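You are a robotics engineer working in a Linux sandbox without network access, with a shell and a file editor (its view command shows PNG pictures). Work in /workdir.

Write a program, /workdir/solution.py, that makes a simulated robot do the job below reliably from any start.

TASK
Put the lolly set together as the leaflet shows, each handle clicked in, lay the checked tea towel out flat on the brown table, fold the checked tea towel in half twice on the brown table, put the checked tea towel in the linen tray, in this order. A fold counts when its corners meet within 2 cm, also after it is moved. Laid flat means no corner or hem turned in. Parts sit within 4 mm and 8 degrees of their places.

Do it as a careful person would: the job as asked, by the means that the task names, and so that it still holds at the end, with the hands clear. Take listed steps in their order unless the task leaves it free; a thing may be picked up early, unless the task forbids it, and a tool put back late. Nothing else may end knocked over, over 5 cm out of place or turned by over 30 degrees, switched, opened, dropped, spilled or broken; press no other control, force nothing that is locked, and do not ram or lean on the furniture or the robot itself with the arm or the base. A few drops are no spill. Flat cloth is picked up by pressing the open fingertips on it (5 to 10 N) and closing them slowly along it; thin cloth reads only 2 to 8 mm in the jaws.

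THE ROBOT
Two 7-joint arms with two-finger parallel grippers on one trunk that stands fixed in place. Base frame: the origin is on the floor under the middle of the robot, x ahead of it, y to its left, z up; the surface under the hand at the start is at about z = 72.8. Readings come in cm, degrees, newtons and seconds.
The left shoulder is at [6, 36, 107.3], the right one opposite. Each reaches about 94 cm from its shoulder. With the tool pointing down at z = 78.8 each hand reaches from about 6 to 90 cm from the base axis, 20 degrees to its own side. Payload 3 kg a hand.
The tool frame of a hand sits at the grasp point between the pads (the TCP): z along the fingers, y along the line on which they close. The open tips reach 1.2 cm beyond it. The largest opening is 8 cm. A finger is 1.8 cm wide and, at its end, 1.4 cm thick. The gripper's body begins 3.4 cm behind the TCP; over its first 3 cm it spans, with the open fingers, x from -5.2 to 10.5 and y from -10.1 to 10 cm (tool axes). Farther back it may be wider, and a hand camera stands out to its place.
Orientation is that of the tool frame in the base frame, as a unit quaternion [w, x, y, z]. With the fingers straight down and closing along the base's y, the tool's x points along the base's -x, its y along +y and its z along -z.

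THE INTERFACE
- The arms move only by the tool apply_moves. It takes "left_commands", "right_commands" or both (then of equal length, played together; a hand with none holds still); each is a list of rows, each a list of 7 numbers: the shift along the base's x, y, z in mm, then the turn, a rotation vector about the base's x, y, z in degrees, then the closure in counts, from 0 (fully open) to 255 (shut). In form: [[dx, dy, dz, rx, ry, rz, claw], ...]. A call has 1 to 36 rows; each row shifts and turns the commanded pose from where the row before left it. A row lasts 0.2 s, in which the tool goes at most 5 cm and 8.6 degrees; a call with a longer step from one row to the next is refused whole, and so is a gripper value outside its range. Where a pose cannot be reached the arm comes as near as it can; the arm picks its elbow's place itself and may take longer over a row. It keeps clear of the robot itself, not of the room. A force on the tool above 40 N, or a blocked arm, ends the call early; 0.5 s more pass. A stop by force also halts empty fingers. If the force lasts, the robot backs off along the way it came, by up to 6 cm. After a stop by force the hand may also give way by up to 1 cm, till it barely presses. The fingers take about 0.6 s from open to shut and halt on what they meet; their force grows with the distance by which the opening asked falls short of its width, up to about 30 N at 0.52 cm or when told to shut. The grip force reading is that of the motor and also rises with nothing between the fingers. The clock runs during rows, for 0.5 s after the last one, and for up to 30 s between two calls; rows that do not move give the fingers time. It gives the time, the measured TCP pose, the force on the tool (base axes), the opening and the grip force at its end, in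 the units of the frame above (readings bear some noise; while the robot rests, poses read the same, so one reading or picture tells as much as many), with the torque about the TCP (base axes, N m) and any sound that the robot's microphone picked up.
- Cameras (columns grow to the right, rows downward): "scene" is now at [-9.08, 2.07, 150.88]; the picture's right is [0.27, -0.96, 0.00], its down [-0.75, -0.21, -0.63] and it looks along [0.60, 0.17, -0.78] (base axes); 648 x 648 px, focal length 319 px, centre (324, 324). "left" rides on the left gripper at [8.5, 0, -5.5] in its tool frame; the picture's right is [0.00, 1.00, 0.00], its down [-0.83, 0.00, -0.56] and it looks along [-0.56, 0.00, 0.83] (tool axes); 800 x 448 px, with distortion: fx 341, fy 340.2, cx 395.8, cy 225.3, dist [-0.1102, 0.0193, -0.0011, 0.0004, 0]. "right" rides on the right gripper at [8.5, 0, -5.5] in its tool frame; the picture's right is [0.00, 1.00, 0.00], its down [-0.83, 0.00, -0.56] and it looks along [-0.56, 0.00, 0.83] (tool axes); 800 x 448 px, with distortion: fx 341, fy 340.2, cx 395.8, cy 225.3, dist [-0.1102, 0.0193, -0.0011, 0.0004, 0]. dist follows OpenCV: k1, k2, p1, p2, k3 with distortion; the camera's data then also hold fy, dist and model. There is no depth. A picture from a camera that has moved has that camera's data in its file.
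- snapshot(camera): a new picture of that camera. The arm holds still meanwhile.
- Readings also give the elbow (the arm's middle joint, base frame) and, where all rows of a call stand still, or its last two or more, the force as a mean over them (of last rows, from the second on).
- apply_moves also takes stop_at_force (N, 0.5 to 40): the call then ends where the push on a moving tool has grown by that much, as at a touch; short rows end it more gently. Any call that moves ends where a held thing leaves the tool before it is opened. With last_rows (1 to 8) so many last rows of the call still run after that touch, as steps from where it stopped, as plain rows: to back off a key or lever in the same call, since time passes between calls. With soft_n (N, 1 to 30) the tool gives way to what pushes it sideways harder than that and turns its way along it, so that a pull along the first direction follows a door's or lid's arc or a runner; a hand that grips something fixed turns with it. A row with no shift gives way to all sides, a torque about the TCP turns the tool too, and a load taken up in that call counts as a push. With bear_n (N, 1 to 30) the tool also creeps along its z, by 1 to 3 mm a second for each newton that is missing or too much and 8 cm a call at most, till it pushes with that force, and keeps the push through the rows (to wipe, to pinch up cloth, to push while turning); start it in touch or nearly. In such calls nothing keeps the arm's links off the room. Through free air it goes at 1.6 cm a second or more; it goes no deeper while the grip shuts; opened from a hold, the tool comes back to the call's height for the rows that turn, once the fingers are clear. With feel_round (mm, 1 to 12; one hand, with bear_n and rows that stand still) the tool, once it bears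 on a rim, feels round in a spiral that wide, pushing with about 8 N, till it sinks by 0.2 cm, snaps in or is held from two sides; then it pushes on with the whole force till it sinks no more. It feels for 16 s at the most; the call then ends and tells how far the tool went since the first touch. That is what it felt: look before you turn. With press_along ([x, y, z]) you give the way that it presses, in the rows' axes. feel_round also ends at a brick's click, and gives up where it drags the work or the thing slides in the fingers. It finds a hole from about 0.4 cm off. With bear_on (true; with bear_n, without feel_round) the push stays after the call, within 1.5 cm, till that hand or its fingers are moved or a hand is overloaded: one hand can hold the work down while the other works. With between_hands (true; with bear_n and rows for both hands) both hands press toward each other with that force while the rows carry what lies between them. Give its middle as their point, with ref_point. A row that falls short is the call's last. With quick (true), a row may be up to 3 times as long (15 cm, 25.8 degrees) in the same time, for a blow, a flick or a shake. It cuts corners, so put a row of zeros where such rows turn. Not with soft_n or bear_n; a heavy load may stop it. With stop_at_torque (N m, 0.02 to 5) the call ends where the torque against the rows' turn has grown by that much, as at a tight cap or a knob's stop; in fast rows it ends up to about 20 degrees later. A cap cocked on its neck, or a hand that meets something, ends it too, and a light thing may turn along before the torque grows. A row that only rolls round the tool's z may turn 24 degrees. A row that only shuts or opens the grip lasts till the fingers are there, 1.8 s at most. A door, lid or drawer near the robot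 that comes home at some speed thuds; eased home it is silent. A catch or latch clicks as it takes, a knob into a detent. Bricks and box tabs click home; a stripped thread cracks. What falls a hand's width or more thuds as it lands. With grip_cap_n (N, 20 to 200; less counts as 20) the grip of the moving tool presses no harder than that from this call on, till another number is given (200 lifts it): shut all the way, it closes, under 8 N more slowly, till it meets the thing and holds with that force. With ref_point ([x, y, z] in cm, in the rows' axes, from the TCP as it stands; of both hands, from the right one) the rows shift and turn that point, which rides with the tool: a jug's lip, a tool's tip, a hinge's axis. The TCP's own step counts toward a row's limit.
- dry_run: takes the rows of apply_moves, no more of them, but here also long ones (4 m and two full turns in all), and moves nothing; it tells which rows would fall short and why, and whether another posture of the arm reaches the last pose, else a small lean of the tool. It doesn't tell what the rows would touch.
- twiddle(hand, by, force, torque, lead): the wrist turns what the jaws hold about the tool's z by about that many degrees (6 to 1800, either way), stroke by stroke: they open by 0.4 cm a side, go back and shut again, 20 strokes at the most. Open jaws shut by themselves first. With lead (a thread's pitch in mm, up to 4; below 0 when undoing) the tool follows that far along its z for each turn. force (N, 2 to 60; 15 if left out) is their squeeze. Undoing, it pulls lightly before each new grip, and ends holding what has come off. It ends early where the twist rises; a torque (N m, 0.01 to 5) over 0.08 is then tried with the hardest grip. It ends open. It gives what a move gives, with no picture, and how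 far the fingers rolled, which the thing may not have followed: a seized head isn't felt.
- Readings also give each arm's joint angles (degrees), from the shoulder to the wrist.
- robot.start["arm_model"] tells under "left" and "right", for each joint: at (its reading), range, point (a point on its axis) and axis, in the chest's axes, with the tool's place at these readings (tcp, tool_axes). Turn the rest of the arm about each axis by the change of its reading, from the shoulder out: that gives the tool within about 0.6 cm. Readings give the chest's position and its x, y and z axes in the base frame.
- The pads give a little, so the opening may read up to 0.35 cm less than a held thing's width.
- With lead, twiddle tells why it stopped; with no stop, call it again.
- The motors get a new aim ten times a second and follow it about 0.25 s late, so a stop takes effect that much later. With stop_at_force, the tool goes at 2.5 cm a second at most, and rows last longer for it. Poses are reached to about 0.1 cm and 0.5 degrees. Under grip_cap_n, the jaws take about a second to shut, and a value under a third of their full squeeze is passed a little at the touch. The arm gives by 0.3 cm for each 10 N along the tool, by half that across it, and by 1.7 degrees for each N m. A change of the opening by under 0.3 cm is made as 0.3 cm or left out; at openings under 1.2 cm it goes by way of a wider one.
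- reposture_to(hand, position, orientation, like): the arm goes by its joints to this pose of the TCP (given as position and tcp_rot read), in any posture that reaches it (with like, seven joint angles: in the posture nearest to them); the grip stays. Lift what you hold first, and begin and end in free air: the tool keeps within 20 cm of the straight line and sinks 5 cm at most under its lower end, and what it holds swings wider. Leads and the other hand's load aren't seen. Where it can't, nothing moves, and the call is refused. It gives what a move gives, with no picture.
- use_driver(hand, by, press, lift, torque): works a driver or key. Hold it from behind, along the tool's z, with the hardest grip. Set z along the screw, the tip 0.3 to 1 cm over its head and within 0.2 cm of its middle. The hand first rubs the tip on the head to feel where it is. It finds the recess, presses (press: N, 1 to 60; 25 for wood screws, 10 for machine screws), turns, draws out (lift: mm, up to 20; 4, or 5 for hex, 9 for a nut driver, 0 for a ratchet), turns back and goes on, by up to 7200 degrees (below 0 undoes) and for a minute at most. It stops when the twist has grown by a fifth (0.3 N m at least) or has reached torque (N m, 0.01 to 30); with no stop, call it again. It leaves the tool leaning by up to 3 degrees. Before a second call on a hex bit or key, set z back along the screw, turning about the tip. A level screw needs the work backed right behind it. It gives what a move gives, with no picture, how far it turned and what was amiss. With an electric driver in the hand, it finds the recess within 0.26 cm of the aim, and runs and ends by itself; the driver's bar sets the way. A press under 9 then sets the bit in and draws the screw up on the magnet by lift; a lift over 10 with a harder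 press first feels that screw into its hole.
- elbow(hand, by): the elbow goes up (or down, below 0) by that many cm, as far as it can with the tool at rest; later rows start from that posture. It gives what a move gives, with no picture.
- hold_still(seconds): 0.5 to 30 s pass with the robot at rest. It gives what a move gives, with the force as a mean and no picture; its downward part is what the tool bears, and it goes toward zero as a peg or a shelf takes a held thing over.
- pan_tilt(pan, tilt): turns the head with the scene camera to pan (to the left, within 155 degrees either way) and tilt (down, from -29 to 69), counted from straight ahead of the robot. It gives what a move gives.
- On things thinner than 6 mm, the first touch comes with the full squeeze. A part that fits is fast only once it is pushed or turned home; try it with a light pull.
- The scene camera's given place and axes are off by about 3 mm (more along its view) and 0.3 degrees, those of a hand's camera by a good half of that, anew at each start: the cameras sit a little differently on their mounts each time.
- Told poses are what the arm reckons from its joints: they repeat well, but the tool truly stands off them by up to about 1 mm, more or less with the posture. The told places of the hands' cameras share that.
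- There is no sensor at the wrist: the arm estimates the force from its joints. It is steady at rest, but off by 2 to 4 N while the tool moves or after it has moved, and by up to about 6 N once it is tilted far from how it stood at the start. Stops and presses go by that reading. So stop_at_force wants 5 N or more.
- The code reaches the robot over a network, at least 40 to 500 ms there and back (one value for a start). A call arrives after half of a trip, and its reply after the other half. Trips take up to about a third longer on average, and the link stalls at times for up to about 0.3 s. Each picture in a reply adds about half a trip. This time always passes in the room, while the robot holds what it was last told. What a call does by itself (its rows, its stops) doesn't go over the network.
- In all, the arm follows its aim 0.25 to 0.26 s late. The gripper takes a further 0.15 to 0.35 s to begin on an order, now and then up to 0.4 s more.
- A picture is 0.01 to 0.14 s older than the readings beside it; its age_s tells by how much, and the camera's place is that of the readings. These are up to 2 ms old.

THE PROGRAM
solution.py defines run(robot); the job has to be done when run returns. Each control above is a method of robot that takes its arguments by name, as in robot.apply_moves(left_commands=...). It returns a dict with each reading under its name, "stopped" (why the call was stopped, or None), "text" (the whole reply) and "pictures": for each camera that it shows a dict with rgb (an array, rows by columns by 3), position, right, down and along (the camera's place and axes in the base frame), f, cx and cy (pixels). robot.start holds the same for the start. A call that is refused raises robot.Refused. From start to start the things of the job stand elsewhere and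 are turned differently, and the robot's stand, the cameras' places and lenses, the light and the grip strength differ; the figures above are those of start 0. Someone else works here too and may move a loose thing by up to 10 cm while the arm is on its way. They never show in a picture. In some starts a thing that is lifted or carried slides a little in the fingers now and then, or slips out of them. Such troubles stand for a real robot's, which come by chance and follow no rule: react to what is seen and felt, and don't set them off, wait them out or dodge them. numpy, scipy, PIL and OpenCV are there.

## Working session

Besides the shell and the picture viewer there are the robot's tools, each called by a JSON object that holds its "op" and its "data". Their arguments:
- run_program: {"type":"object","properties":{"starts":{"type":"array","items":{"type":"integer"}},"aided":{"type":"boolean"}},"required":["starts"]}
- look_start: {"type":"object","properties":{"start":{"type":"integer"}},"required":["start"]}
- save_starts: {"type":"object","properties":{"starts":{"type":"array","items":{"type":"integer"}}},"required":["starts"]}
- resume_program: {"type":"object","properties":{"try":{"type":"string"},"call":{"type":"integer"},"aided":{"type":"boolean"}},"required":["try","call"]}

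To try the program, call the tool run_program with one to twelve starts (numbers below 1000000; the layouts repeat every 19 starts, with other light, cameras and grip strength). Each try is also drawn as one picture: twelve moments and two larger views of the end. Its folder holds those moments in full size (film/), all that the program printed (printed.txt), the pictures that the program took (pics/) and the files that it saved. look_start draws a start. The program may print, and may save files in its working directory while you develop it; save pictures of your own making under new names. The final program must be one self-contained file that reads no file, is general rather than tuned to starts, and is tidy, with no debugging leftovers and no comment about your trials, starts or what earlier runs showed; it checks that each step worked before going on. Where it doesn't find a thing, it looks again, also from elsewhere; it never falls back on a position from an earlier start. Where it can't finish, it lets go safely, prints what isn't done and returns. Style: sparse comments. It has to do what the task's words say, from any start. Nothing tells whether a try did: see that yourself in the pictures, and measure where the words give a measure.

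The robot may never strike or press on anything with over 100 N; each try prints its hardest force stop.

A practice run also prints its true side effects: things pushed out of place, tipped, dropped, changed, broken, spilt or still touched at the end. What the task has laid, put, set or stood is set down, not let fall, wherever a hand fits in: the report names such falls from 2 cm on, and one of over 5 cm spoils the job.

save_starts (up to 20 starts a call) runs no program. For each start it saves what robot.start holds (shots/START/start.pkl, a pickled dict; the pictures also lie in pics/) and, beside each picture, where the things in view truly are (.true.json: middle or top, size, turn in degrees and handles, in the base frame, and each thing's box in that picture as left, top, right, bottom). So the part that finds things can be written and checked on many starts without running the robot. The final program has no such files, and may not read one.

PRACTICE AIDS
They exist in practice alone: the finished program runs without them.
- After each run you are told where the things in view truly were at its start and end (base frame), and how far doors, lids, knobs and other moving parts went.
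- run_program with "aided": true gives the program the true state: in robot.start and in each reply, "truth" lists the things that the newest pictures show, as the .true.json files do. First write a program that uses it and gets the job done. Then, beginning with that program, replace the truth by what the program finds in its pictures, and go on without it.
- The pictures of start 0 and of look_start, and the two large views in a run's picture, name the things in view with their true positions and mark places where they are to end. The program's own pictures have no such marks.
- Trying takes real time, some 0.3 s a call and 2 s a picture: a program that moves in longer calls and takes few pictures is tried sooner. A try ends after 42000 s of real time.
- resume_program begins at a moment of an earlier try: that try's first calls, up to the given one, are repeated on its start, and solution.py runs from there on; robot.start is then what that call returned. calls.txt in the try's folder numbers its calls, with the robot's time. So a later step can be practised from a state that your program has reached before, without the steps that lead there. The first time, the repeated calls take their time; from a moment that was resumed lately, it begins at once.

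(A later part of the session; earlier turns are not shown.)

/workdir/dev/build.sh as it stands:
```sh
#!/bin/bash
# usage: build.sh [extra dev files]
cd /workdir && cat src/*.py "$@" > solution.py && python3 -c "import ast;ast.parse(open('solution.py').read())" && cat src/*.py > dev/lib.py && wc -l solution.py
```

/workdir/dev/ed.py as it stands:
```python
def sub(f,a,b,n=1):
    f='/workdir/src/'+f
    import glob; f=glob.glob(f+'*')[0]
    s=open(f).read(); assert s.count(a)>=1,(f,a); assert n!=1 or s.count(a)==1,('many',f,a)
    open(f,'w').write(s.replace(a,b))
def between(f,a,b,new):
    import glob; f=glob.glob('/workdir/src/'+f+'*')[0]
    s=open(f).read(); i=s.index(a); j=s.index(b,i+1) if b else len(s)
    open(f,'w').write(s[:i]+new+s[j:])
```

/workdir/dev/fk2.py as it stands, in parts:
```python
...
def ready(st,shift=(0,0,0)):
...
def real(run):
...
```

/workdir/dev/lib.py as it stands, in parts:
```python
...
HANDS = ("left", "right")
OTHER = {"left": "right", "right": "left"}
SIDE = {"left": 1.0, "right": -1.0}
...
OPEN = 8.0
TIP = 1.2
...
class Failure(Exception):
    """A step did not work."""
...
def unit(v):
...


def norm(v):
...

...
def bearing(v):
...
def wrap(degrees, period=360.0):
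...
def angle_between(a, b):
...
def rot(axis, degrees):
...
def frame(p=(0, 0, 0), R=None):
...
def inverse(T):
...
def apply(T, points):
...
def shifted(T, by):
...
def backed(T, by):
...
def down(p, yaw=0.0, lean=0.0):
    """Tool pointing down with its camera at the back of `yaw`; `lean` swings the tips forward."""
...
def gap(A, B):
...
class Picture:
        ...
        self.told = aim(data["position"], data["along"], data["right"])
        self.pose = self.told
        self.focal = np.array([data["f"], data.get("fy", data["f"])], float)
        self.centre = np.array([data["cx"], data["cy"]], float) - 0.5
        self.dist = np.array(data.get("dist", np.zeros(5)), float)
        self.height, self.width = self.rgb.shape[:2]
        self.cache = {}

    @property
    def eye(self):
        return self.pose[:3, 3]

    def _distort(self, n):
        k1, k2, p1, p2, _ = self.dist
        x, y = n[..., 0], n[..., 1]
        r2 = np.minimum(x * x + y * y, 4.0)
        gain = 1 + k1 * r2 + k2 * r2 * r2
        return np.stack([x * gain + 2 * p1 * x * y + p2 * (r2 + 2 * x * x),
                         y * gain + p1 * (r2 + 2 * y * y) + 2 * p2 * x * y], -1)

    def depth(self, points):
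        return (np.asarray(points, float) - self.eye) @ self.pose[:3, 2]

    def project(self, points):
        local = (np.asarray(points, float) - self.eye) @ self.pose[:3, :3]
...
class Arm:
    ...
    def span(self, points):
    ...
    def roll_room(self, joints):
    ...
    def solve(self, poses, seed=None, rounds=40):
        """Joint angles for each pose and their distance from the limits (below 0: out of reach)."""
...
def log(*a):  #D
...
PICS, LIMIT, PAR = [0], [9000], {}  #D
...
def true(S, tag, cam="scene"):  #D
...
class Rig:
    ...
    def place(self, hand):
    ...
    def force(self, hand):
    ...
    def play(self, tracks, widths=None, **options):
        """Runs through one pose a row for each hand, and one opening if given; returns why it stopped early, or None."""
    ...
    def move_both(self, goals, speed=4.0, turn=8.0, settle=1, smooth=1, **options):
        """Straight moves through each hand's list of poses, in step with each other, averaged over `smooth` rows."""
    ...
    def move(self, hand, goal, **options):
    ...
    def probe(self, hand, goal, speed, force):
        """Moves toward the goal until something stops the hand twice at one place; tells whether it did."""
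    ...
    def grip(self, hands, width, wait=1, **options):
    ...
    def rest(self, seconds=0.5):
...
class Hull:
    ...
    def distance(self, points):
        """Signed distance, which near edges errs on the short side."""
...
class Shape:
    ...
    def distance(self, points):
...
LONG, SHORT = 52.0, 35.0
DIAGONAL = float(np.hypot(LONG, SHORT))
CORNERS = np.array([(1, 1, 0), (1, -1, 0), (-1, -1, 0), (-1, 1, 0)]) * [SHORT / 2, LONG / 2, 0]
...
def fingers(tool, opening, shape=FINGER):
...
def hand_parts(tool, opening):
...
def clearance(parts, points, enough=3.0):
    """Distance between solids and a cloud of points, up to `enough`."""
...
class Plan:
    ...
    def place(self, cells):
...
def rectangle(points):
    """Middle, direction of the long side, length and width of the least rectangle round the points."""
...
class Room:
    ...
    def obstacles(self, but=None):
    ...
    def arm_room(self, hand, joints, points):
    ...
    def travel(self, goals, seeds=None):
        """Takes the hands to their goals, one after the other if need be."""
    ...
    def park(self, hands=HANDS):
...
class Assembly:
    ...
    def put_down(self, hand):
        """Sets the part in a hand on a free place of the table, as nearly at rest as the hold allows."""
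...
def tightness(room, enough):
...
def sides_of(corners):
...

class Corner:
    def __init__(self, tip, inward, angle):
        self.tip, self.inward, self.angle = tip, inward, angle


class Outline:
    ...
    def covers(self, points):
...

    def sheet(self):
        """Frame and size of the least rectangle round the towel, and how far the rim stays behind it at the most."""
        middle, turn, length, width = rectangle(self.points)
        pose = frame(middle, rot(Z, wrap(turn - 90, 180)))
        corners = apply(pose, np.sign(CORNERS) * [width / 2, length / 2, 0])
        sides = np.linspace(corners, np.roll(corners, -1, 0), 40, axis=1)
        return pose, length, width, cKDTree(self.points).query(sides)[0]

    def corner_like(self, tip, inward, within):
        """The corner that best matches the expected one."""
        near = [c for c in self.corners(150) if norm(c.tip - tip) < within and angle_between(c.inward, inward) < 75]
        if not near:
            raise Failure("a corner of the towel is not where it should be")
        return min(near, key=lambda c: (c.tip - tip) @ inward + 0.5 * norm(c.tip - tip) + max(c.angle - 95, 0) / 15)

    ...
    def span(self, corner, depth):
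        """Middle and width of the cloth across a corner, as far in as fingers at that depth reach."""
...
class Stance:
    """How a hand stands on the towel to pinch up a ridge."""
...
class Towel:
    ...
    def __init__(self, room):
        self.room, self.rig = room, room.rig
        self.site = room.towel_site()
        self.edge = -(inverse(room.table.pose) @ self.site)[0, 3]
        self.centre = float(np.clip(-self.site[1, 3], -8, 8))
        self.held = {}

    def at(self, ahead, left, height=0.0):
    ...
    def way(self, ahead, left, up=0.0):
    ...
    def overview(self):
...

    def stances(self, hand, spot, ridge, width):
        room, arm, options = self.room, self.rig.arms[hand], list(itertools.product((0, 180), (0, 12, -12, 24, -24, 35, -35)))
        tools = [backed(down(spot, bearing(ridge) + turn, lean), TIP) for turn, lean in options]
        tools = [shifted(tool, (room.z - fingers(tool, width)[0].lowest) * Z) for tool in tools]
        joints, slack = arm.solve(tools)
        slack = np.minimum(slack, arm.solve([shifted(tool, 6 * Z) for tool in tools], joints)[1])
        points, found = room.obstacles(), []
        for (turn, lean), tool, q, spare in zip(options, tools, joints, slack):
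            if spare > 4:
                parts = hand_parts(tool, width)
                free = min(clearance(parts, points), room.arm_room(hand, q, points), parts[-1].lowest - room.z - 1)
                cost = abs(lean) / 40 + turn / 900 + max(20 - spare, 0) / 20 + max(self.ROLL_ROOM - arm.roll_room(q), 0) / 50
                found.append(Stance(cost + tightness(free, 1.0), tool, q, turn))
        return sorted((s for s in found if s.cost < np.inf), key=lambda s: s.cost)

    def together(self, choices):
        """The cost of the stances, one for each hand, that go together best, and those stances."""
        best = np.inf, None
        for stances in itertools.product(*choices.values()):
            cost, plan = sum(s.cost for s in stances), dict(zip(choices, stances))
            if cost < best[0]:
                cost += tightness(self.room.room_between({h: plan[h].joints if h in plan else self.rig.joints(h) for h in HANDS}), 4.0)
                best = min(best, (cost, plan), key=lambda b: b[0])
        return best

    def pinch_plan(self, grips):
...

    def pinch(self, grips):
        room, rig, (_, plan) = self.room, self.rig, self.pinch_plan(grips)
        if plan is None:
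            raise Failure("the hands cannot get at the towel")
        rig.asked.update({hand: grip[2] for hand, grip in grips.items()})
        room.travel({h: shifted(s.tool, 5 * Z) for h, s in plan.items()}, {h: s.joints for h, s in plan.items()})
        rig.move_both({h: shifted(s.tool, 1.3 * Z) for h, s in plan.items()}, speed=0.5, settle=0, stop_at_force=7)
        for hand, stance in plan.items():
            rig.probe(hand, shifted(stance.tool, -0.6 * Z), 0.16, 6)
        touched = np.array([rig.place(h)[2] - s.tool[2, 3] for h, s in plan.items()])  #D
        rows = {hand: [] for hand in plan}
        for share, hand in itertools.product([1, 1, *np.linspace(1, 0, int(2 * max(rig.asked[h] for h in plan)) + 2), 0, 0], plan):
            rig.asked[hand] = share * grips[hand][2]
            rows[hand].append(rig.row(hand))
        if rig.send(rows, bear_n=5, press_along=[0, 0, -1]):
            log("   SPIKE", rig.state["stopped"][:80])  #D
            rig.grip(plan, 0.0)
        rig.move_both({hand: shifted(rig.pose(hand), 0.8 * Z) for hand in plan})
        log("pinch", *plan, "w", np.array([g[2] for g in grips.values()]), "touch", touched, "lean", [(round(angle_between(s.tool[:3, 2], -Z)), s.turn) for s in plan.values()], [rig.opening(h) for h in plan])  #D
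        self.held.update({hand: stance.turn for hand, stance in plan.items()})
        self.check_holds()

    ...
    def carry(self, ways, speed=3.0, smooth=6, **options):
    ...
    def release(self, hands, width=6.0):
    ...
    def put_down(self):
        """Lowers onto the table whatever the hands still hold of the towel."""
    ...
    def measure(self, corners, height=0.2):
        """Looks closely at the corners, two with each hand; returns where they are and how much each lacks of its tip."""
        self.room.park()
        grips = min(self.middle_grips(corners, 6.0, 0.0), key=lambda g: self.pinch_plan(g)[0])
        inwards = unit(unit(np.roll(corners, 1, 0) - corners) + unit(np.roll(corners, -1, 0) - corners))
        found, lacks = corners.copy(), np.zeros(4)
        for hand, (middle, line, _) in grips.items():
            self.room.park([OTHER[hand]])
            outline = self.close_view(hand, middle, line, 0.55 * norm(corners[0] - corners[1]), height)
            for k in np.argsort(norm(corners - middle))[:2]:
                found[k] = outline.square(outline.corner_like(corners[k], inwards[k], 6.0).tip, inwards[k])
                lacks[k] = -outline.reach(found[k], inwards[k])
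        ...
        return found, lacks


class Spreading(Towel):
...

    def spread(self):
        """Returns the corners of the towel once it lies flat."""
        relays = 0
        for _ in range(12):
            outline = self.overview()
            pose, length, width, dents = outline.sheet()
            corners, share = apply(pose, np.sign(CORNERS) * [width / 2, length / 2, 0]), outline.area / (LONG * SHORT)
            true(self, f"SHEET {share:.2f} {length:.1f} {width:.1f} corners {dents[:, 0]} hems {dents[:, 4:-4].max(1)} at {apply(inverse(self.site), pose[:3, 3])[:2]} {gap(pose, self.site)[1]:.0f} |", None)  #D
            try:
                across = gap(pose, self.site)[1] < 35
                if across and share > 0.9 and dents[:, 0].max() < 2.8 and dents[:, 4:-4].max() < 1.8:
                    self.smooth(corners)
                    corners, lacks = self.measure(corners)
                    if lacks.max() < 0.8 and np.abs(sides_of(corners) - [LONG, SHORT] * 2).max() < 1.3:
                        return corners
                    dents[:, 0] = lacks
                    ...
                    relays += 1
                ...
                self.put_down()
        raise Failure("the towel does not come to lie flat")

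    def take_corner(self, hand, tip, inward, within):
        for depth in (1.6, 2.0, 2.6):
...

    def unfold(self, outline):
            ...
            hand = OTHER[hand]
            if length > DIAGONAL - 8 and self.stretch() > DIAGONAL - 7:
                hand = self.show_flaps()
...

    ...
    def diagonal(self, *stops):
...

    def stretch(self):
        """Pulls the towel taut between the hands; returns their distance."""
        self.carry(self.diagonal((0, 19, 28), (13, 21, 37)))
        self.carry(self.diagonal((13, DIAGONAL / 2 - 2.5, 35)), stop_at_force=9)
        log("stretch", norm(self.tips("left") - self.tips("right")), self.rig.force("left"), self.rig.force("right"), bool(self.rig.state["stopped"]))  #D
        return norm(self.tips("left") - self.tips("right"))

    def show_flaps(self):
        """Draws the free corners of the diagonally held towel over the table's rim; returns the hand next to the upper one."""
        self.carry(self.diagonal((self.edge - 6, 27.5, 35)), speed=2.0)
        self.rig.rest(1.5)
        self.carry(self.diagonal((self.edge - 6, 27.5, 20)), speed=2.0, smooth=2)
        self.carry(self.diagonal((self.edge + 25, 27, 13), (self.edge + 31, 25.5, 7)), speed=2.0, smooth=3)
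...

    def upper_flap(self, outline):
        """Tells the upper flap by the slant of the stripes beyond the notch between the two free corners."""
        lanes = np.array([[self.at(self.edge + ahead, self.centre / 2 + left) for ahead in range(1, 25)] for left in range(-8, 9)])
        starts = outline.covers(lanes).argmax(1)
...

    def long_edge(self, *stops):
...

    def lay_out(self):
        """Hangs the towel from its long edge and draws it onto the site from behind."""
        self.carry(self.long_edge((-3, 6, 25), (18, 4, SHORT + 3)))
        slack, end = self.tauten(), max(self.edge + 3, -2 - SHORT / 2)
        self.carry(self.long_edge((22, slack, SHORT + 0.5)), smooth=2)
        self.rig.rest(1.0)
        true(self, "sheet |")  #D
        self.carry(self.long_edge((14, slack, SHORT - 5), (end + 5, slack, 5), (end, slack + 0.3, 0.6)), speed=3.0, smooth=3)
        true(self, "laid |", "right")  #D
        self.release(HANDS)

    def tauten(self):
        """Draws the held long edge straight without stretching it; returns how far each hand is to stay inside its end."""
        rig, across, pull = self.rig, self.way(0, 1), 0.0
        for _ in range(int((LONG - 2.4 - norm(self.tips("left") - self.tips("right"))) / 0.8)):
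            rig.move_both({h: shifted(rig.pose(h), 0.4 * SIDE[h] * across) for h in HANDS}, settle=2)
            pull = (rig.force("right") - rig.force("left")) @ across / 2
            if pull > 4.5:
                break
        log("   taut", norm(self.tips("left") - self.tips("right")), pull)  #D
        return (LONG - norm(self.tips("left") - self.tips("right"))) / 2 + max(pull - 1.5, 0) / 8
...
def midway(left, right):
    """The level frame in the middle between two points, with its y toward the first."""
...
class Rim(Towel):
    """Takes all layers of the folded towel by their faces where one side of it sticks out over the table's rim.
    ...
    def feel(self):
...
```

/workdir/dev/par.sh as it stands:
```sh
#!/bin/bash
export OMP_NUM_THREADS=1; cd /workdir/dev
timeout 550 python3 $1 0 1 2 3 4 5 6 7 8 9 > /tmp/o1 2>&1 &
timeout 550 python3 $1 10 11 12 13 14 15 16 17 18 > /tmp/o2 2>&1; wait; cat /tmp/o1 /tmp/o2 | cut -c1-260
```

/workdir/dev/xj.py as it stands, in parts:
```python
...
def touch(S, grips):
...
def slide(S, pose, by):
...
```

```bash
cd /workdir/dev; cat > e.py <<'E'
from ed import *
between('32','    def stances(self','    def together','''    def stances(self, hand, spot, ridge, width, stroke=0 * X):
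        room, arm, options = self.room, self.rig.arms[hand], list(itertools.product((0, 180), (0, 12, -12, 24, -24, 35, -35)))
        tools = [backed(down(spot, bearing(ridge) + turn, lean), TIP) for turn, lean in options]
        tools = [shifted(tool, (room.z - fingers(tool, width)[0].lowest) * Z) for tool in tools]
        joints, slack = arm.solve(tools)
        for shift in (6 * Z, stroke, stroke + 6 * Z)[:3 if stroke.any() else 1]:
            slack = np.minimum(slack, arm.solve([shifted(tool, shift) for tool in tools], joints)[1])
        points, found = room.obstacles(), []
        for (turn, lean), tool, q, spare in zip(options, tools, joints, slack):
            if spare > 4:
                parts = hand_parts(shifted(tool, stroke), width) * int(stroke.any()) + hand_parts(tool, width)
                free = min(clearance(parts, points), room.arm_room(hand, q, points), parts[-1].lowest - room.z - 1)
                cost = abs(lean) / 40 + turn / 900 + max(20 - spare, 0) / 20 + max(self.ROLL_ROOM - arm.roll_room(q), 0) / 50
                found.append(Stance(cost + tightness(free, 1.0), tool, q, turn))
        return sorted((s for s in found if s.cost < np.inf), key=lambda s: s.cost)

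''')
between('32','    def pinch(self','        rows = {hand: [] for hand in plan}','''    def touch(self, plan, widths):
        room, rig = self.room, self.rig
        if not plan:
            raise Failure("the hands cannot get at the towel")
        rig.asked.update(zip(plan, widths))
        room.travel({h: shifted(s.tool, 5 * Z) for h, s in plan.items()}, {h: s.joints for h, s in plan.items()})
        rig.move_both({h: shifted(s.tool, 1.3 * Z) for h, s in plan.items()}, speed=0.5, settle=0, stop_at_force=7)
        for hand, stance in plan.items():
            rig.probe(hand, shifted(stance.tool, -0.6 * Z), 0.16, 6)

    def pinch(self, grips):
        rig, (_, plan) = self.rig, self.pinch_plan(grips)
        self.touch(plan, [grip[2] for grip in grips.values()])
        touched = np.array([rig.place(h)[2] - s.tool[2, 3] for h, s in plan.items()])  #D
''')
between('32','    def spread(self','    def take_corner','''    def spread(self):
        """Returns the corners of the towel once it lies flat."""
        for _ in range(PAR.get("spreads", 5)):
            try:
                self.unfold(self.overview())
                self.lay_out()
                return Flattening(self.room).flatten()
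            except Failure as trouble:
                true(self, f"TROUBLE {trouble}")  #D
                self.put_down()
        raise Failure("the towel does not come to lie flat")

''')
sub('32','if length > DIAGONAL - 8 and self.stretch()','if length > 44 and self.stretch()')
between('32','    def stretch(self','    def show_flaps','''    def stretch(self):
        """Pulls the towel taut between the hands; returns their distance."""
        half = min(self.apart / 2, 21)
        self.carry(self.diagonal((0, half - 2, 28), (13, half, 37)))
        for _ in range(3):
            self.carry(self.diagonal((13, DIAGONAL / 2 - 2.5, 35)), stop_at_force=9)
            if not self.rig.state["stopped"] or self.pull > 2.5:
                break
        log("stretch", 2 * half, self.apart, self.pull, bool(self.rig.state["stopped"]))  #D
        return self.apart

''')
between('32','        lanes = np.array','        slant =','''        lanes = np.array([[self.at(self.edge + ahead, self.centre / 2 + left) for ahead in range(1, 25)] for left in range(-18, 19)])
        starts = np.cumprod(~outline.covers(lanes[:, :-1]), axis=1).sum(1)
        k = np.argmax(starts - np.maximum(np.minimum.accumulate(starts), np.minimum.accumulate(starts[::-1])[::-1])
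                      - np.abs(np.arange(-18, 19)) / 8)
        notch = lanes[k, starts[k]]
''')
between('32','    def lay_out',None,'''    def lay_out(self):
        """Hangs the towel from its long edge and draws it onto the site from behind."""
        self.carry(self.long_edge((-3, 6, 25), (18, 4, SHORT + 3)))
        slack = self.tauten()
        self.carry(self.long_edge((22, slack, SHORT + 0.5)), smooth=2)
        self.rig.rest(1.0)
        self.carry(self.long_edge((14, slack, SHORT - 5), (self.near + 5, slack, 5), (self.near, slack + 0.3, 0.6)), speed=3.0, smooth=3)
        self.release(HANDS)

    def tauten(self):
        """Draws the held long edge straight without stretching it; returns how far each hand is to stay inside its end."""
        for _ in range(int((LONG - 2.4 - self.apart) / 0.8)):
            self.rig.move_both({h: shifted(self.rig.pose(h), 0.4 * self.way(0, SIDE[h])) for h in HANDS}, settle=2)
            if self.pull > 4.5:
                break
        log("   taut", self.apart, self.pull)  #D
        return (LONG - self.apart) / 2 + max(self.pull - 1.5, 0) / 8


''')
sub('32','''    def spread(self):''','''    @property
    def apart(self):
        return norm(self.tips("left") - self.tips("right"))

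    @property
    def pull(self):
        return (self.rig.force("right") - self.rig.force("left")) @ self.way(0, 1) / 2

    def spread(self):''')
sub('32','''        self.centre = float''','''        self.near = max(self.edge + 3, -2 - SHORT / 2)
        self.centre = float''')
E
python3 e.py; cat > ../src/33_flat.py <<'E'
class Flattening(Towel):
    """Brushes open what is turned in on top of the towel, and turns the towel over to get at what is tucked under."""

    ROLL_ROOM = 20

    def flatten(self):
        corners, tips, _ = self.inspect(closely=False)
        for tip, inward in zip(tips[2:], inwards_of(corners)[2:]):
            self.splay(tip + 6 * inward, inward)
        for attempt in range(PAR.get("rounds", 8)):
            corners, tips, flaws = self.inspect()
            if not flaws:
                return corners
            if attempt % 2 or not sum([self.skim(*flaw) for flaw in flaws if flaw]):
                self.turn_over(corners, tips)
        raise Failure("the towel does not come to lie flat")

    def inspect(self, closely=True):
        """Where the corners should be, the points of the towel nearest to them, and the strokes that it needs."""
        outline = self.overview()
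        pose, length, width = outline.sheet()
        corners, rim = apply(pose, np.sign(CORNERS) * [width / 2, length / 2, 0]), cKDTree(outline.points)
        lacks, nearest = rim.query(corners)
        tips, share, even = outline.points[nearest], outline.area / (LONG * SHORT), False
        true(self, f"SHEET {share:.2f} {length:.1f} {width:.1f} corners {lacks} at {apply(inverse(self.site), pose[:3, 3])[:2]} {gap(pose, self.site)[1]:.0f} |", None)  #D
        if share < 0.7 or gap(pose, self.site)[1] > 30:
            raise Failure("the towel has not opened out")
        if closely and share > 0.88 and lacks.max() < 3.5:
            with contextlib.suppress(Failure):
                corners, lacks = self.measure(corners)
                tips = corners + lacks[:, None] * inwards_of(corners)
                even = np.abs(sides_of(corners) - [LONG, SHORT] * 2).max() < 1.3
        flaws = [(tip + (lack + 4.5) * inward, tip - (lack + 1.5) * inward)
                 for tip, inward, lack in zip(tips, inwards_of(corners), lacks) if lack > 0.7]
        for first, last in zip(outline.points[nearest], np.roll(outline.points[nearest], -1, 0)):
            hem, inward = np.linspace(first, last, 20)[2:-2], unit(np.cross(last - first, Z))
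            dents = rim.query(hem)[0] * ~outline.covers(hem)
            if dents.max() > 1.5:
                log("   hem", apply(inverse(self.site), hem[dents.argmax()]), dents.max())  #D
                flaws.append((hem[dents.argmax()] + (2 * dents.max() + 4) * inward, hem[dents.argmax()] - 2 * inward))
        return corners, tips, flaws + [None] * (not even)

    def stand(self, spot, ridges, width, stroke=0 * X):
        """Sets that hand on a spot which stands there best, if any; returns it."""
        options = [(stance, hand) for hand in HANDS for ridge in ridges for stance in self.stances(hand, spot, ridge, width, stroke)[:1]]
        for stance, hand in sorted(options, key=lambda option: option[0].cost + self.rig.arms[option[1]].span(spot) / 100)[:3]:
            with contextlib.suppress(Failure):
                self.room.park([OTHER[hand]])
                self.touch({hand: stance}, [width])
                log("   stand", hand, apply(inverse(self.site), spot)[:2], f"cost {stance.cost:.1f} lean {angle_between(stance.tool[:3, 2], -Z):.0f} touch {self.rig.place(hand)[2] - stance.tool[2, 3]:.2f}")  #D
                return hand
        log("   NO STANCE", apply(inverse(self.site), spot)[:2], len(options))  #D
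        return None

    def splay(self, spot, ridge):
        """Opens the jaws on the cloth to either side of the ridge that a pinch has left."""
        rig, hand = self.rig, self.stand(spot, [ridge], OPEN)
        if hand:
            rig.play({hand: [rig.pose(hand)] * 14}, [3, 3, *np.linspace(3, OPEN, 10), OPEN, OPEN], bear_n=4, press_along=[0, 0, -1])
            rig.move(hand, shifted(rig.pose(hand), 5 * Z), speed=1.5)

    def skim(self, start, end):
        """Runs the fingertips just over a single layer, so that they push open what lies on top of it; tells whether they could."""
        rig = self.rig
        hand = self.stand(start, [rot(Z, turn) @ (end - start) for turn in (0, 45, 90, 135)], 0.0, end - start)
        if hand:
            tool = shifted(rig.pose(hand), 0.22 * Z)
            rig.move(hand, [tool, tool, shifted(tool, end - start)], speed=0.7)
            rig.move(hand, shifted(rig.pose(hand), 5 * Z), speed=1.5)
            true(self, "skimmed", hand)  #D
        return bool(hand)

    def turn_over(self, corners, tips):
        """Lifts the towel by two ridges along its far hem and lays it down again from behind."""
        far = midway(*corners[:2])
        halves = {h: SIDE[h] * (norm(corners[0] - corners[1]) / 2 - max(3.1, 1 + 1.4 * norm(tip - corner)))
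                  for h, corner, tip in zip(HANDS, corners, tips)}
        options = [{h: (apply(far, [-3.8 - back, halves[h], 0]), -SIDE[h] * far[:3, 1], 5.0) for h in HANDS} for back in (0, 3.5, 7)]
        k = int(np.argmin([self.pinch_plan(grips)[0] + k for k, grips in enumerate(options)]))
        if k:
            self.touch(self.pinch_plan({h: (apply(far, [-22, 14 * SIDE[h], 0]), far[:3, 0], 0.0) for h in HANDS})[1], [0.0, 0.0])
            self.rig.move_both({h: shifted(self.rig.pose(h), -3.5 * k * far[:3, 0]) for h in HANDS},
                               speed=0.8, settle=2, bear_n=4, press_along=[0, 0, -1])
            self.rig.move_both({h: shifted(self.rig.pose(h), 5 * Z) for h in HANDS}, speed=1.5)
        log("FLIP", k, halves)  #D
        self.pinch(options[k])
        for stops in ((-2, 12), (-12, 36), (18, 38), (22, 34)), ((14, 28), (self.near + 10, 5), (self.near + 5, 0.6)):
            self.carry({h: [(self.at(ahead, halves[h] - 0.2 * SIDE[h], height), self.way(0, -SIDE[h])) for ahead, height in stops]
                        for h in HANDS}, speed=2.5, smooth=3, settle=7)
        self.release(HANDS, 3.0)
        for left in halves.values():
            self.skim(self.at(self.near + 13, left), self.at(self.near - 1, left))


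E
cat > e.py <<'E'
from ed import *
between('30','    def sheet(self','    def corner_like','''    def sheet(self):
        """Frame and size of the least rectangle round the towel."""
        middle, turn, length, width = rectangle(self.points)
        return frame(middle, rot(Z, wrap(turn - 90, 180))), length, width

''')
sub('30','''class Corner:''','''def inwards_of(corners):
    return unit(unit(np.roll(corners, 1, 0) - corners) + unit(np.roll(corners, -1, 0) - corners))


class Corner:''')
sub('32','''        inwards = unit(unit(np.roll(corners, 1, 0) - corners) + unit(np.roll(corners, -1, 0) - corners))
        found, lacks = corners.copy(), np.zeros(4)''','''        found, lacks, inwards = corners.copy(), np.zeros(4), inwards_of(corners)''')
E
python3 e.py; ./build.sh; grep -n "def rectangle" -A10 ../src/*.py | cut -d- -f3-; cat fake.py
```

```text
2730 solution.py
../src/16_world.py:42:def rectangle(points):
    """Middle, direction of the long side, length and width of the least rectangle round the points."""
    middle, (a, b), turn = cv2.minAreaRect(np.ascontiguousarray(points[:, :2], np.float32))
    return at_height(middle, points[:, 2].mean()), wrap(turn if a >= b else turn + 90, 180), max(a, b), min(a, b)


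def find_table(picture, z):
    """The rectangle of the table's size that has its colour inside and the clearest edges."""
    a, b, light = tints(picture.rgb)
    looks = np.dstack([4 * a, 4 * b, np.log(light + 6)])
    ahead = Plan(frame(z * Z), (45, 85), (-40, 40), 1.0)
from tools import *
import lib
class FakeRobot:
    class Refused(Exception): pass
    def __init__(s,st):
        s.start=pickle.load(open(f'/workdir/shots/{st}/start.pkl','rb')); s.arms={h:Arm(s.start,h) for h in HANDS}
        s.q={h:np.array(s.start[h+'_joint angles']) for h in HANDS}; s.T={h:read_pose(s.start,h) for h in HANDS}; s.w={h:8 for h in HANDS}; s.t=0; s.floor={h:0 for h in HANDS}; s.rep=0
    def snapshot(s,camera): return s.start
    def reply(s):
        r=dict(stopped=None,text='',clock=s.t); lib.CALLS[1]=s.t
        for h in HANDS:
            x,y,z,w=Rotation.from_matrix(s.T[h][:3,:3]).as_quat()
            r.update({h+'_position':s.T[h][:3,3],h+'_tcp_rot':[w,x,y,z],h+'_gripper_width':max(s.w[h],s.floor[h]),h+'_wrist_force':[0,0,0],h+'_finger_force':20,h+'_joint angles':s.q[h]})
        return r
    def apply_moves(s,**k):
        for h in HANDS:
            for r in k.get(h+'_commands',[]):
                n=len(k[h+'_commands'])
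                s.T[h]=frame(s.T[h][:3,3]+np.array(r[:3])/10,cv2.Rodrigues(np.radians(r[3:6]))[0]@s.T[h][:3,:3]); s.w[h]=8*(1-r[6]/255)
                q,sl=s.arms[h].solve(s.T[h],s.q[h],rounds=8); s.q[h]=q[0]
        s.t+=.2*n+.8; return s.reply()
    def reposture_to(s,hand,position,orientation,like):
        s.q[hand]=np.array(like); s.t+=3; s.rep+=1; return s.reply()
    def hold_still(s,seconds): return s.reply()
def fake_room(st):
    rig=Rig(FakeRobot(st)); room=load_room(f'01[45]_start{st}',rig); room.park(); return room
```

```bash
cd /workdir/dev; sed -i 's/self.stand(spot, \[ridge\], OPEN)/self.stand(spot, [ridge], 3.0)/' ../src/33_flat.py; ./build.sh; python3 w5.py; cat > m25.py <<'E'
from fk2 import *
out=[]
def lg(*a):
    t=' '.join(map(str,a))
    if 'stand' in t: out.append(t.split()[1][0]+t.split('cost')[1].split()[0])
    elif 'NO ST' in t or 'FLIP' in t or 'escape' in t: out.append(t[:12].strip())
lib.log=lg
for st in map(int,sys.argv[1:]):
    room=ready(st,eval(os.environ.get('SH','(0,0,0)'))); S=Flattening(room); out.clear(); t0=time.time()
    c=apply(S.site,CORNERS+(S.near+SHORT/2)*X); inw=inwards_of(c)
    try:
        for k in (2,3): S.splay(c[k]+6*inw[k],inw[k])
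        for k in range(4): S.skim(c[k]+8*inw[k],c[k]-1.5*inw[k])
        room.park(); S.measure(c); room.park(); S.turn_over(c,c); room.park()
    except Failure as e: out.append(str(e))
    print(st,round(time.time()-t0),*out,flush=True)
E
./par.sh m25.py
```

```text
2730 solution.py
22 L 36  L 37  L 36  L 36  L 35  ? -36  L 34  L 37  L 39 
14 R -29  R -33  R -30  ? -10  L 34  L 32  R -33  L 33  L 35  L 31 
12 R -36  R -34  R -39  R -39  L -32  R -31  R -31  R -32 
4 L 37  R -24  ? -26  R -34  R -38  R -32 
3 R -35  L 35  L 30  L 33 
9 ? 26  R -33  L 34  L 33  L 32 
Traceback (most recent call last):
  File "/workdir/dev/m25.py", line 9, in <module>
    room=ready(st,eval(os.environ.get('SH','(0,0,0)'))); S=Flattening(room); out.clear(); t0=time.time()
  File "/workdir/dev/fk2.py", line 22, in ready
    if not A.make_room(): break
           ~~~~~~~~~~~^^
  File "/workdir/dev/lib.py", line 1498, in make_room
    log("slide stand", stand.middle, pose[:3, 3], gap(pose, stand.pose))  #D
    ~~~^^^^^^^^^^^^^^^^^^^^^^^^^^^^^^^^^^^^^^^^^^^^^^^^^^^^^^^^^^^^^^^^^
  File "/workdir/dev/m25.py", line 5, in lg
    if 'stand' in t: out.append(t.split()[1][0]+t.split('cost')[1].split()[0])
                                                ~~~~~~~~~~~~~~~^^^
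IndexError: list index out of range
10 7 l0.0 l0.7 l0.0 l0.0 l0.0 l0.9 FLIP 1 {'lef l1.1 l0.0
Traceback (most recent call last):
  File "/workdir/dev/m25.py", line 9, in <module>
    room=ready(st,eval(os.environ.get('SH','(0,0,0)'))); S=Flattening(room); out.clear(); t0=time.time()
  File "/workdir/dev/fk2.py", line 22, in ready
    if not A.make_room(): break
           ~~~~~~~~~~~^^
  File "/workdir/dev/lib.py", line 1498, in make_room
    log("slide stand", stand.middle, pose[:3, 3], gap(pose, stand.pose))  #D
    ~~~^^^^^^^^^^^^^^^^^^^^^^^^^^^^^^^^^^^^^^^^^^^^^^^^^^^^^^^^^^^^^^^^^
  File "/workdir/dev/m25.py", line 5, in lg
    if 'stand' in t: out.append(t.split()[1][0]+t.split('cost')[1].split()[0])
                                                ~~~~~~~~~~~~~~~^^^
IndexError: list index out of range
```

```bash
cd /workdir/dev; sed -i "s/if 'stand' in t:/if '  stand' in t:/" m25.py; ./par.sh m25.py
```

```text
0 7 r0.0 l0.7 l0.0 NO STANCE r0.0 l1.0 FLIP 2 {'lef l1.1 r0.0
1 7 r0.0 l0.0 l0.3 r0.0 r0.2 l0.0 FLIP 0 {'lef l0.0 r0.0
2 8 r0.0 l0.1 l0.0 r0.0 l0.0 r0.0 FLIP 0 {'lef r0.0 l0.0
3 7 r0.0 l0.3 l0.0 r0.0 r0.0 r0.0 FLIP 0 {'lef l0.6 r0.0
4 8 r0.1 l0.0 l0.0 r0.3 l0.0 r0.0 FLIP 1 {'lef l0.2 l0.0
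5 7 l0.0 l0.0 l0.0 r0.0 l0.0 r0.0 FLIP 0 {'lef r0.0 l0.0
6 7 r0.0 l0.9 l0.0 l0.3 l0.0 r0.6 FLIP 0 {'lef l1.3 r0.0
7 7 r0.0 l0.0 l0.5 r0.0 r0.5 l0.0 FLIP 0 {'lef l0.0 r0.4
8 8 r0.3 l0.0 l0.0 r0.2 l0.0 r0.0 FLIP 0 {'lef r0.0 l0.0
9 7 l0.2 r0.1 l0.0 r0.0 l0.0 r0.0 FLIP 0 {'lef r0.0 l0.0
10 7 l0.0 l0.7 l0.0 l0.0 l0.0 l0.9 FLIP 1 {'lef l1.1 l0.0
11 7 r0.0 r0.0 l0.1 NO STANCE r0.1 r0.0 FLIP 2 {'lef r0.3 r0.0
12 8 r0.0 l0.0 l1.0 r0.0 r0.4 l0.0 FLIP 1 {'lef l0.0 r0.3
13 8 r0.0 l0.1 l0.0 r0.3 r0.0 l0.5 FLIP 1 {'lef l0.5 r0.0
14 7 r0.3 l0.0 l2.0 r0.0 r0.6 l0.0 FLIP 0 {'lef l0.0 r0.6
15 7 r0.0 l0.0 l0.4 r0.3 r0.3 l0.0 FLIP 1 {'lef l0.0 r0.2
16 7 r0.0 l0.0 NO STANCE r0.9 r0.1 l0.0 FLIP 1 {'lef l0.0 r0.0
17 7 r0.0 l0.5 l0.0 r0.3 r0.0 r0.4 FLIP 0 {'lef l0.9 r0.0
18 7 r0.2 l0.0 l1.6 r0.1 r0.6 l0.0 FLIP 0 {'lef l0.0 r0.6
```

```bash
cd /workdir/dev; cat > e.py <<'E'
from ed import *
between('33','            corners, tips, flaws = self.inspect()','        raise Failure("the towel does not come','''            corners, tips, strokes, even = self.inspect()
            if even and not strokes:
                return corners
            if attempt % 2 or not strokes:
                self.turn_over(corners, tips)
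                continue
            for start, end in strokes:
                if not self.skim(start, end):
                    shift = -6 * np.sign((start - corners.mean(0)) @ self.way(1, 0)) * self.way(1, 0)
                    self.slide(corners.mean(0), shift)
                    self.skim(start + shift, end + shift)
                    self.slide(corners.mean(0) + shift, -shift)
''')
sub('33','corners, tips, _ = self','corners, tips, *_ = self')
sub('33','flaws = [(tip','strokes = [(tip')
sub('33','flaws.append','strokes.append')
sub('33','flaws + [None] * (not even)','strokes, even')
sub('33','to them, and the strokes that it needs.','to them, the strokes it needs and whether its sides are right.')
between('33','            self.touch(self.pinch_plan({h: (apply(far','        log("FLIP"','''            self.slide(corners.mean(0), -3.5 * k * far[:3, 0])
''')
sub('33','    def turn_over','''    def slide(self, middle, shift):
        rig, spot = self.rig, middle + 3 * unit(shift)
        self.touch(self.pinch_plan({h: (spot + 14 * self.way(0, SIDE[h]), self.way(1, 0), 0.0) for h in HANDS})[1], [0.0, 0.0])
        rig.move_both({h: shifted(rig.pose(h), shift) for h in HANDS}, speed=0.8, settle=2, bear_n=4, press_along=[0, 0, -1])
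        rig.move_both({h: shifted(rig.pose(h), 5 * Z) for h in HANDS}, speed=1.5)

    def turn_over''')
E
python3 e.py; python3 - <<'E'
import re
p='/workdir/src/33_flat.py'; s=open(p).read()
s=s.replace('''        for attempt in range(PAR.get("rounds", 8)):
            corners, tips, strokes, even = self.inspect()
            if even and not strokes:
                return corners
            if attempt % 2 or not strokes:
                self.turn_over(corners, tips)
                continue
            for start, end in strokes:
                if not self.skim(start, end):
                    shift = -6 * np.sign((start - corners.mean(0)) @ self.way(1, 0)) * self.way(1, 0)
                    self.slide(corners.mean(0), shift)
                    self.skim(start + shift, end + shift)
                    self.slide(corners.mean(0) + shift, -shift)
        raise Failure("the towel does not come to lie flat")
''','''        brushed = False
        for _ in range(PAR.get("rounds", 9)):
            corners, tips, strokes, even = self.inspect()
            if even and not strokes:
                return corners
            brushed = bool(strokes) and not brushed
            self.brush(corners.mean(0), strokes) if brushed else self.turn_over(corners, tips)
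        raise Failure("the towel does not come to lie flat")

    def brush(self, middle, strokes):
        for start, end in strokes:
            if not self.skim(start, end):
                shift = 6 * np.sign((middle - start) @ self.way(1, 0)) * self.way(1, 0)
                self.slide(middle, shift)
                self.skim(start + shift, end + shift)
                self.slide(middle + shift, -shift)
''')
open(p,'w').write(s)
E
./build.sh; tail -8 ../runs/086_start10/log.txt | cut -c1-200; tail -42 ../runs/086_start16/log.txt | cut -c1-200; cat > m26.py <<'E'
from fk2 import *
import traceback
room=real('086_start10'); R=Rim(room); print(room.rim)
try: R.feel()
except Failure: traceback.print_exc()
E
python3 m26.py 2>&1 | tail -14
```

```text
2742 solution.py
[322 692s 842r] stock [6, 5, 4, 3, 2, 1, 0] s[ 78.2 -24.3]0 b[70.  -2.6]0 72.96
[322 692s 842r]   lean 5 0.8
[322 692s 842r]   lean 4 1.2
[322 692s 842r]   lean 3 1.53
[322 692s 843r] room 25.23
[324 700s 847r] ASSEMBLED
[326 702s 848r] tray shares [0.95 0.95]
[326 702s 848r] tray [52.28 76.02 72.96] 30.79 [(None, -60.0)]
[311 729s 810r]   meet right 0.0 [ 74.   -10.     9.93] rim 35 [ 0.   -0.27  2.07] [0.   0.91 0.42]
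[311 729s 811r]     high right 9.1 12.0
[314 744s 825r]   elbow right [-0.77 11.55  4.64] [-0.42  2.88  0.48] [0.07 0.49]
[317 746s 830r]   watch right 0.48 [-0.07  0.05 -0.26] [-1.34  0.81 -0.66] (-0.7, -0.5, -18)
[320 753s 836r]   closed left 0.3 0.3 [0.7 1.5 0.1]
[322 757s 843r]   meet left 0.0 [72.   -8.    6.87] rim 32 [0.  0.  6.8] [ 0.  0. -1.]
[322 757s 843r]     high left 9.6 10.6
[326 767s 858r]   watch left 0.64 [-0.16 -0.04  0.11] [0.12 2.19 0.09] (-0.7, -0.5, -18)
[329 775s 865r]   closed right 0.89 0.9 [ 2.9 -0.3  0. ]
[331 779s 870r]     high right 8.8 14.8
[332 785s 875r] TROUBLE a move was stopped: stopped in row 22 (right hand): the held thing left the tool; the commanded pose is now the measured one
[345 808s 891r] stock [3, 2, 1, 0] s[ 55.4 -24.4]0 b[ 65.2 -34.6]0 f[ 42.1 -14.8]180 h[ 69.4 -19.6]106 h[ 70.1 -42. ]106 72.21
[345 808s 891r]   lean 3 1.39
[345 808s 891r]   lean 2 4.24
[345 808s 891r]   lean 1 2.93
[345 808s 892r] fill 4 cost 0.4
[345 808s 892r]   pick right [ 69.4  -19.61  73.69] [-0.6  0.   7.1] [1. 0. 0.] 2.2
[347 814s 896r]   pick look 0.97 [0.37 0.01 0.02]
[349 819s 899r]   pick look 0.98 [0.4  0.03 0.04]
[351 824s 902r]   closed right 2.11 2.2 [ 0.  -0.1 -1.4]
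[352 825s 904r]   meet right 0.0 [ 70.   -24.     9.24] rim 34 [ 0.   -0.27  2.07] [0.   0.91 0.42]
[352 825s 904r]     high right 7.5 9.2
[357 838s 918r]   watch right 0.7 [ 0.05  0.19 -0.02] [ 0.13  1.2  -0.55] (-0.7, -0.5, -18)
[360 846s 924r]   closed left 0.3 0.3 [-0.6 -0.7  1.3]
[362 850s 930r]   meet left 0.0 [70.   -8.    6.89] rim 30 [0.  0.  6.8] [ 0.  0. -1.]
[362 850s 931r]     high left 6.4 9.3
[364 860s 942r]   elbow right [ 0.96 16.25  7.15] [0.02 4.24 0.54] [0.1  0.29]
[367 862s 948r]   watch left 0.62 [0.43 0.04 0.23] [-0.12  1.29 -0.48] (-0.7, -0.5, -18)
[370 870s 955r]   closed right 0.89 0.9 [1.2 0.7 0.2]
[372 874s 960r]     high right 9.6 14.9
[373 879s 965r] TROUBLE a move was stopped: stopped in row 19 (right hand): the held thing left the tool; the commanded pose is now the measured one
[386 901s 981r] stock [3, 2, 1, 0] s[ 55.4 -24.4]0 b[ 65.2 -34.6]0 f[ 42.1 -14.8]180 h[ 70.1 -42. ]106 h[ 69.3 -17.7]106 72.21
[386 901s 981r]   lean 3 1.8
[386 901s 981r]   lean 2 3.28
[386 901s 981r]   lean 1 2.79
[386 901s 982r]   pick right [ 69.26 -17.73  73.73] [-0.56  0.    5.1 ] [0.87 0.   0.5 ] 4.64
[388 910s 987r]   pick look 0.91 [-0.19 -0.44  0.01]
[390 915s 990r]   pick look 0.87 [-0.2  -0.37  0.03]
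[392 920s 993r]   closed right 4.7 4.64 [ 0.5 -0.9 -1. ]
[393 921s 994r] TROUBLE a handle has to be put down where there is more room
[395 924s 998r]     high right 5.6 7.3
[396 930s 1002r]     high right 20.0 48.3
Traceback (most recent call last):
  File "/workdir/dev/m26.py", line 4, in <module>
    try: R.feel()
         ~~~~~~^^
  File "/workdir/dev/lib.py", line 2507, in feel
    self.room.travel(self.abreast(self.rim, -4, 6))
    ~~~~~~~~~~~~~~~~^^^^^^^^^^^^^^^^^^^^^^^^^^^^^^^
  File "/workdir/dev/lib.py", line 1118, in travel
    raise Failure(f"a goal is out of the {hand} arm's reach")
lib.Failure: a goal is out of the left arm's reach
[[ 0.97 -0.26  0.   36.39]
 [ 0.26  0.97  0.   15.05]
 [ 0.    0.    1.   72.96]
 [ 0.    0.    0.    1.  ]]
```

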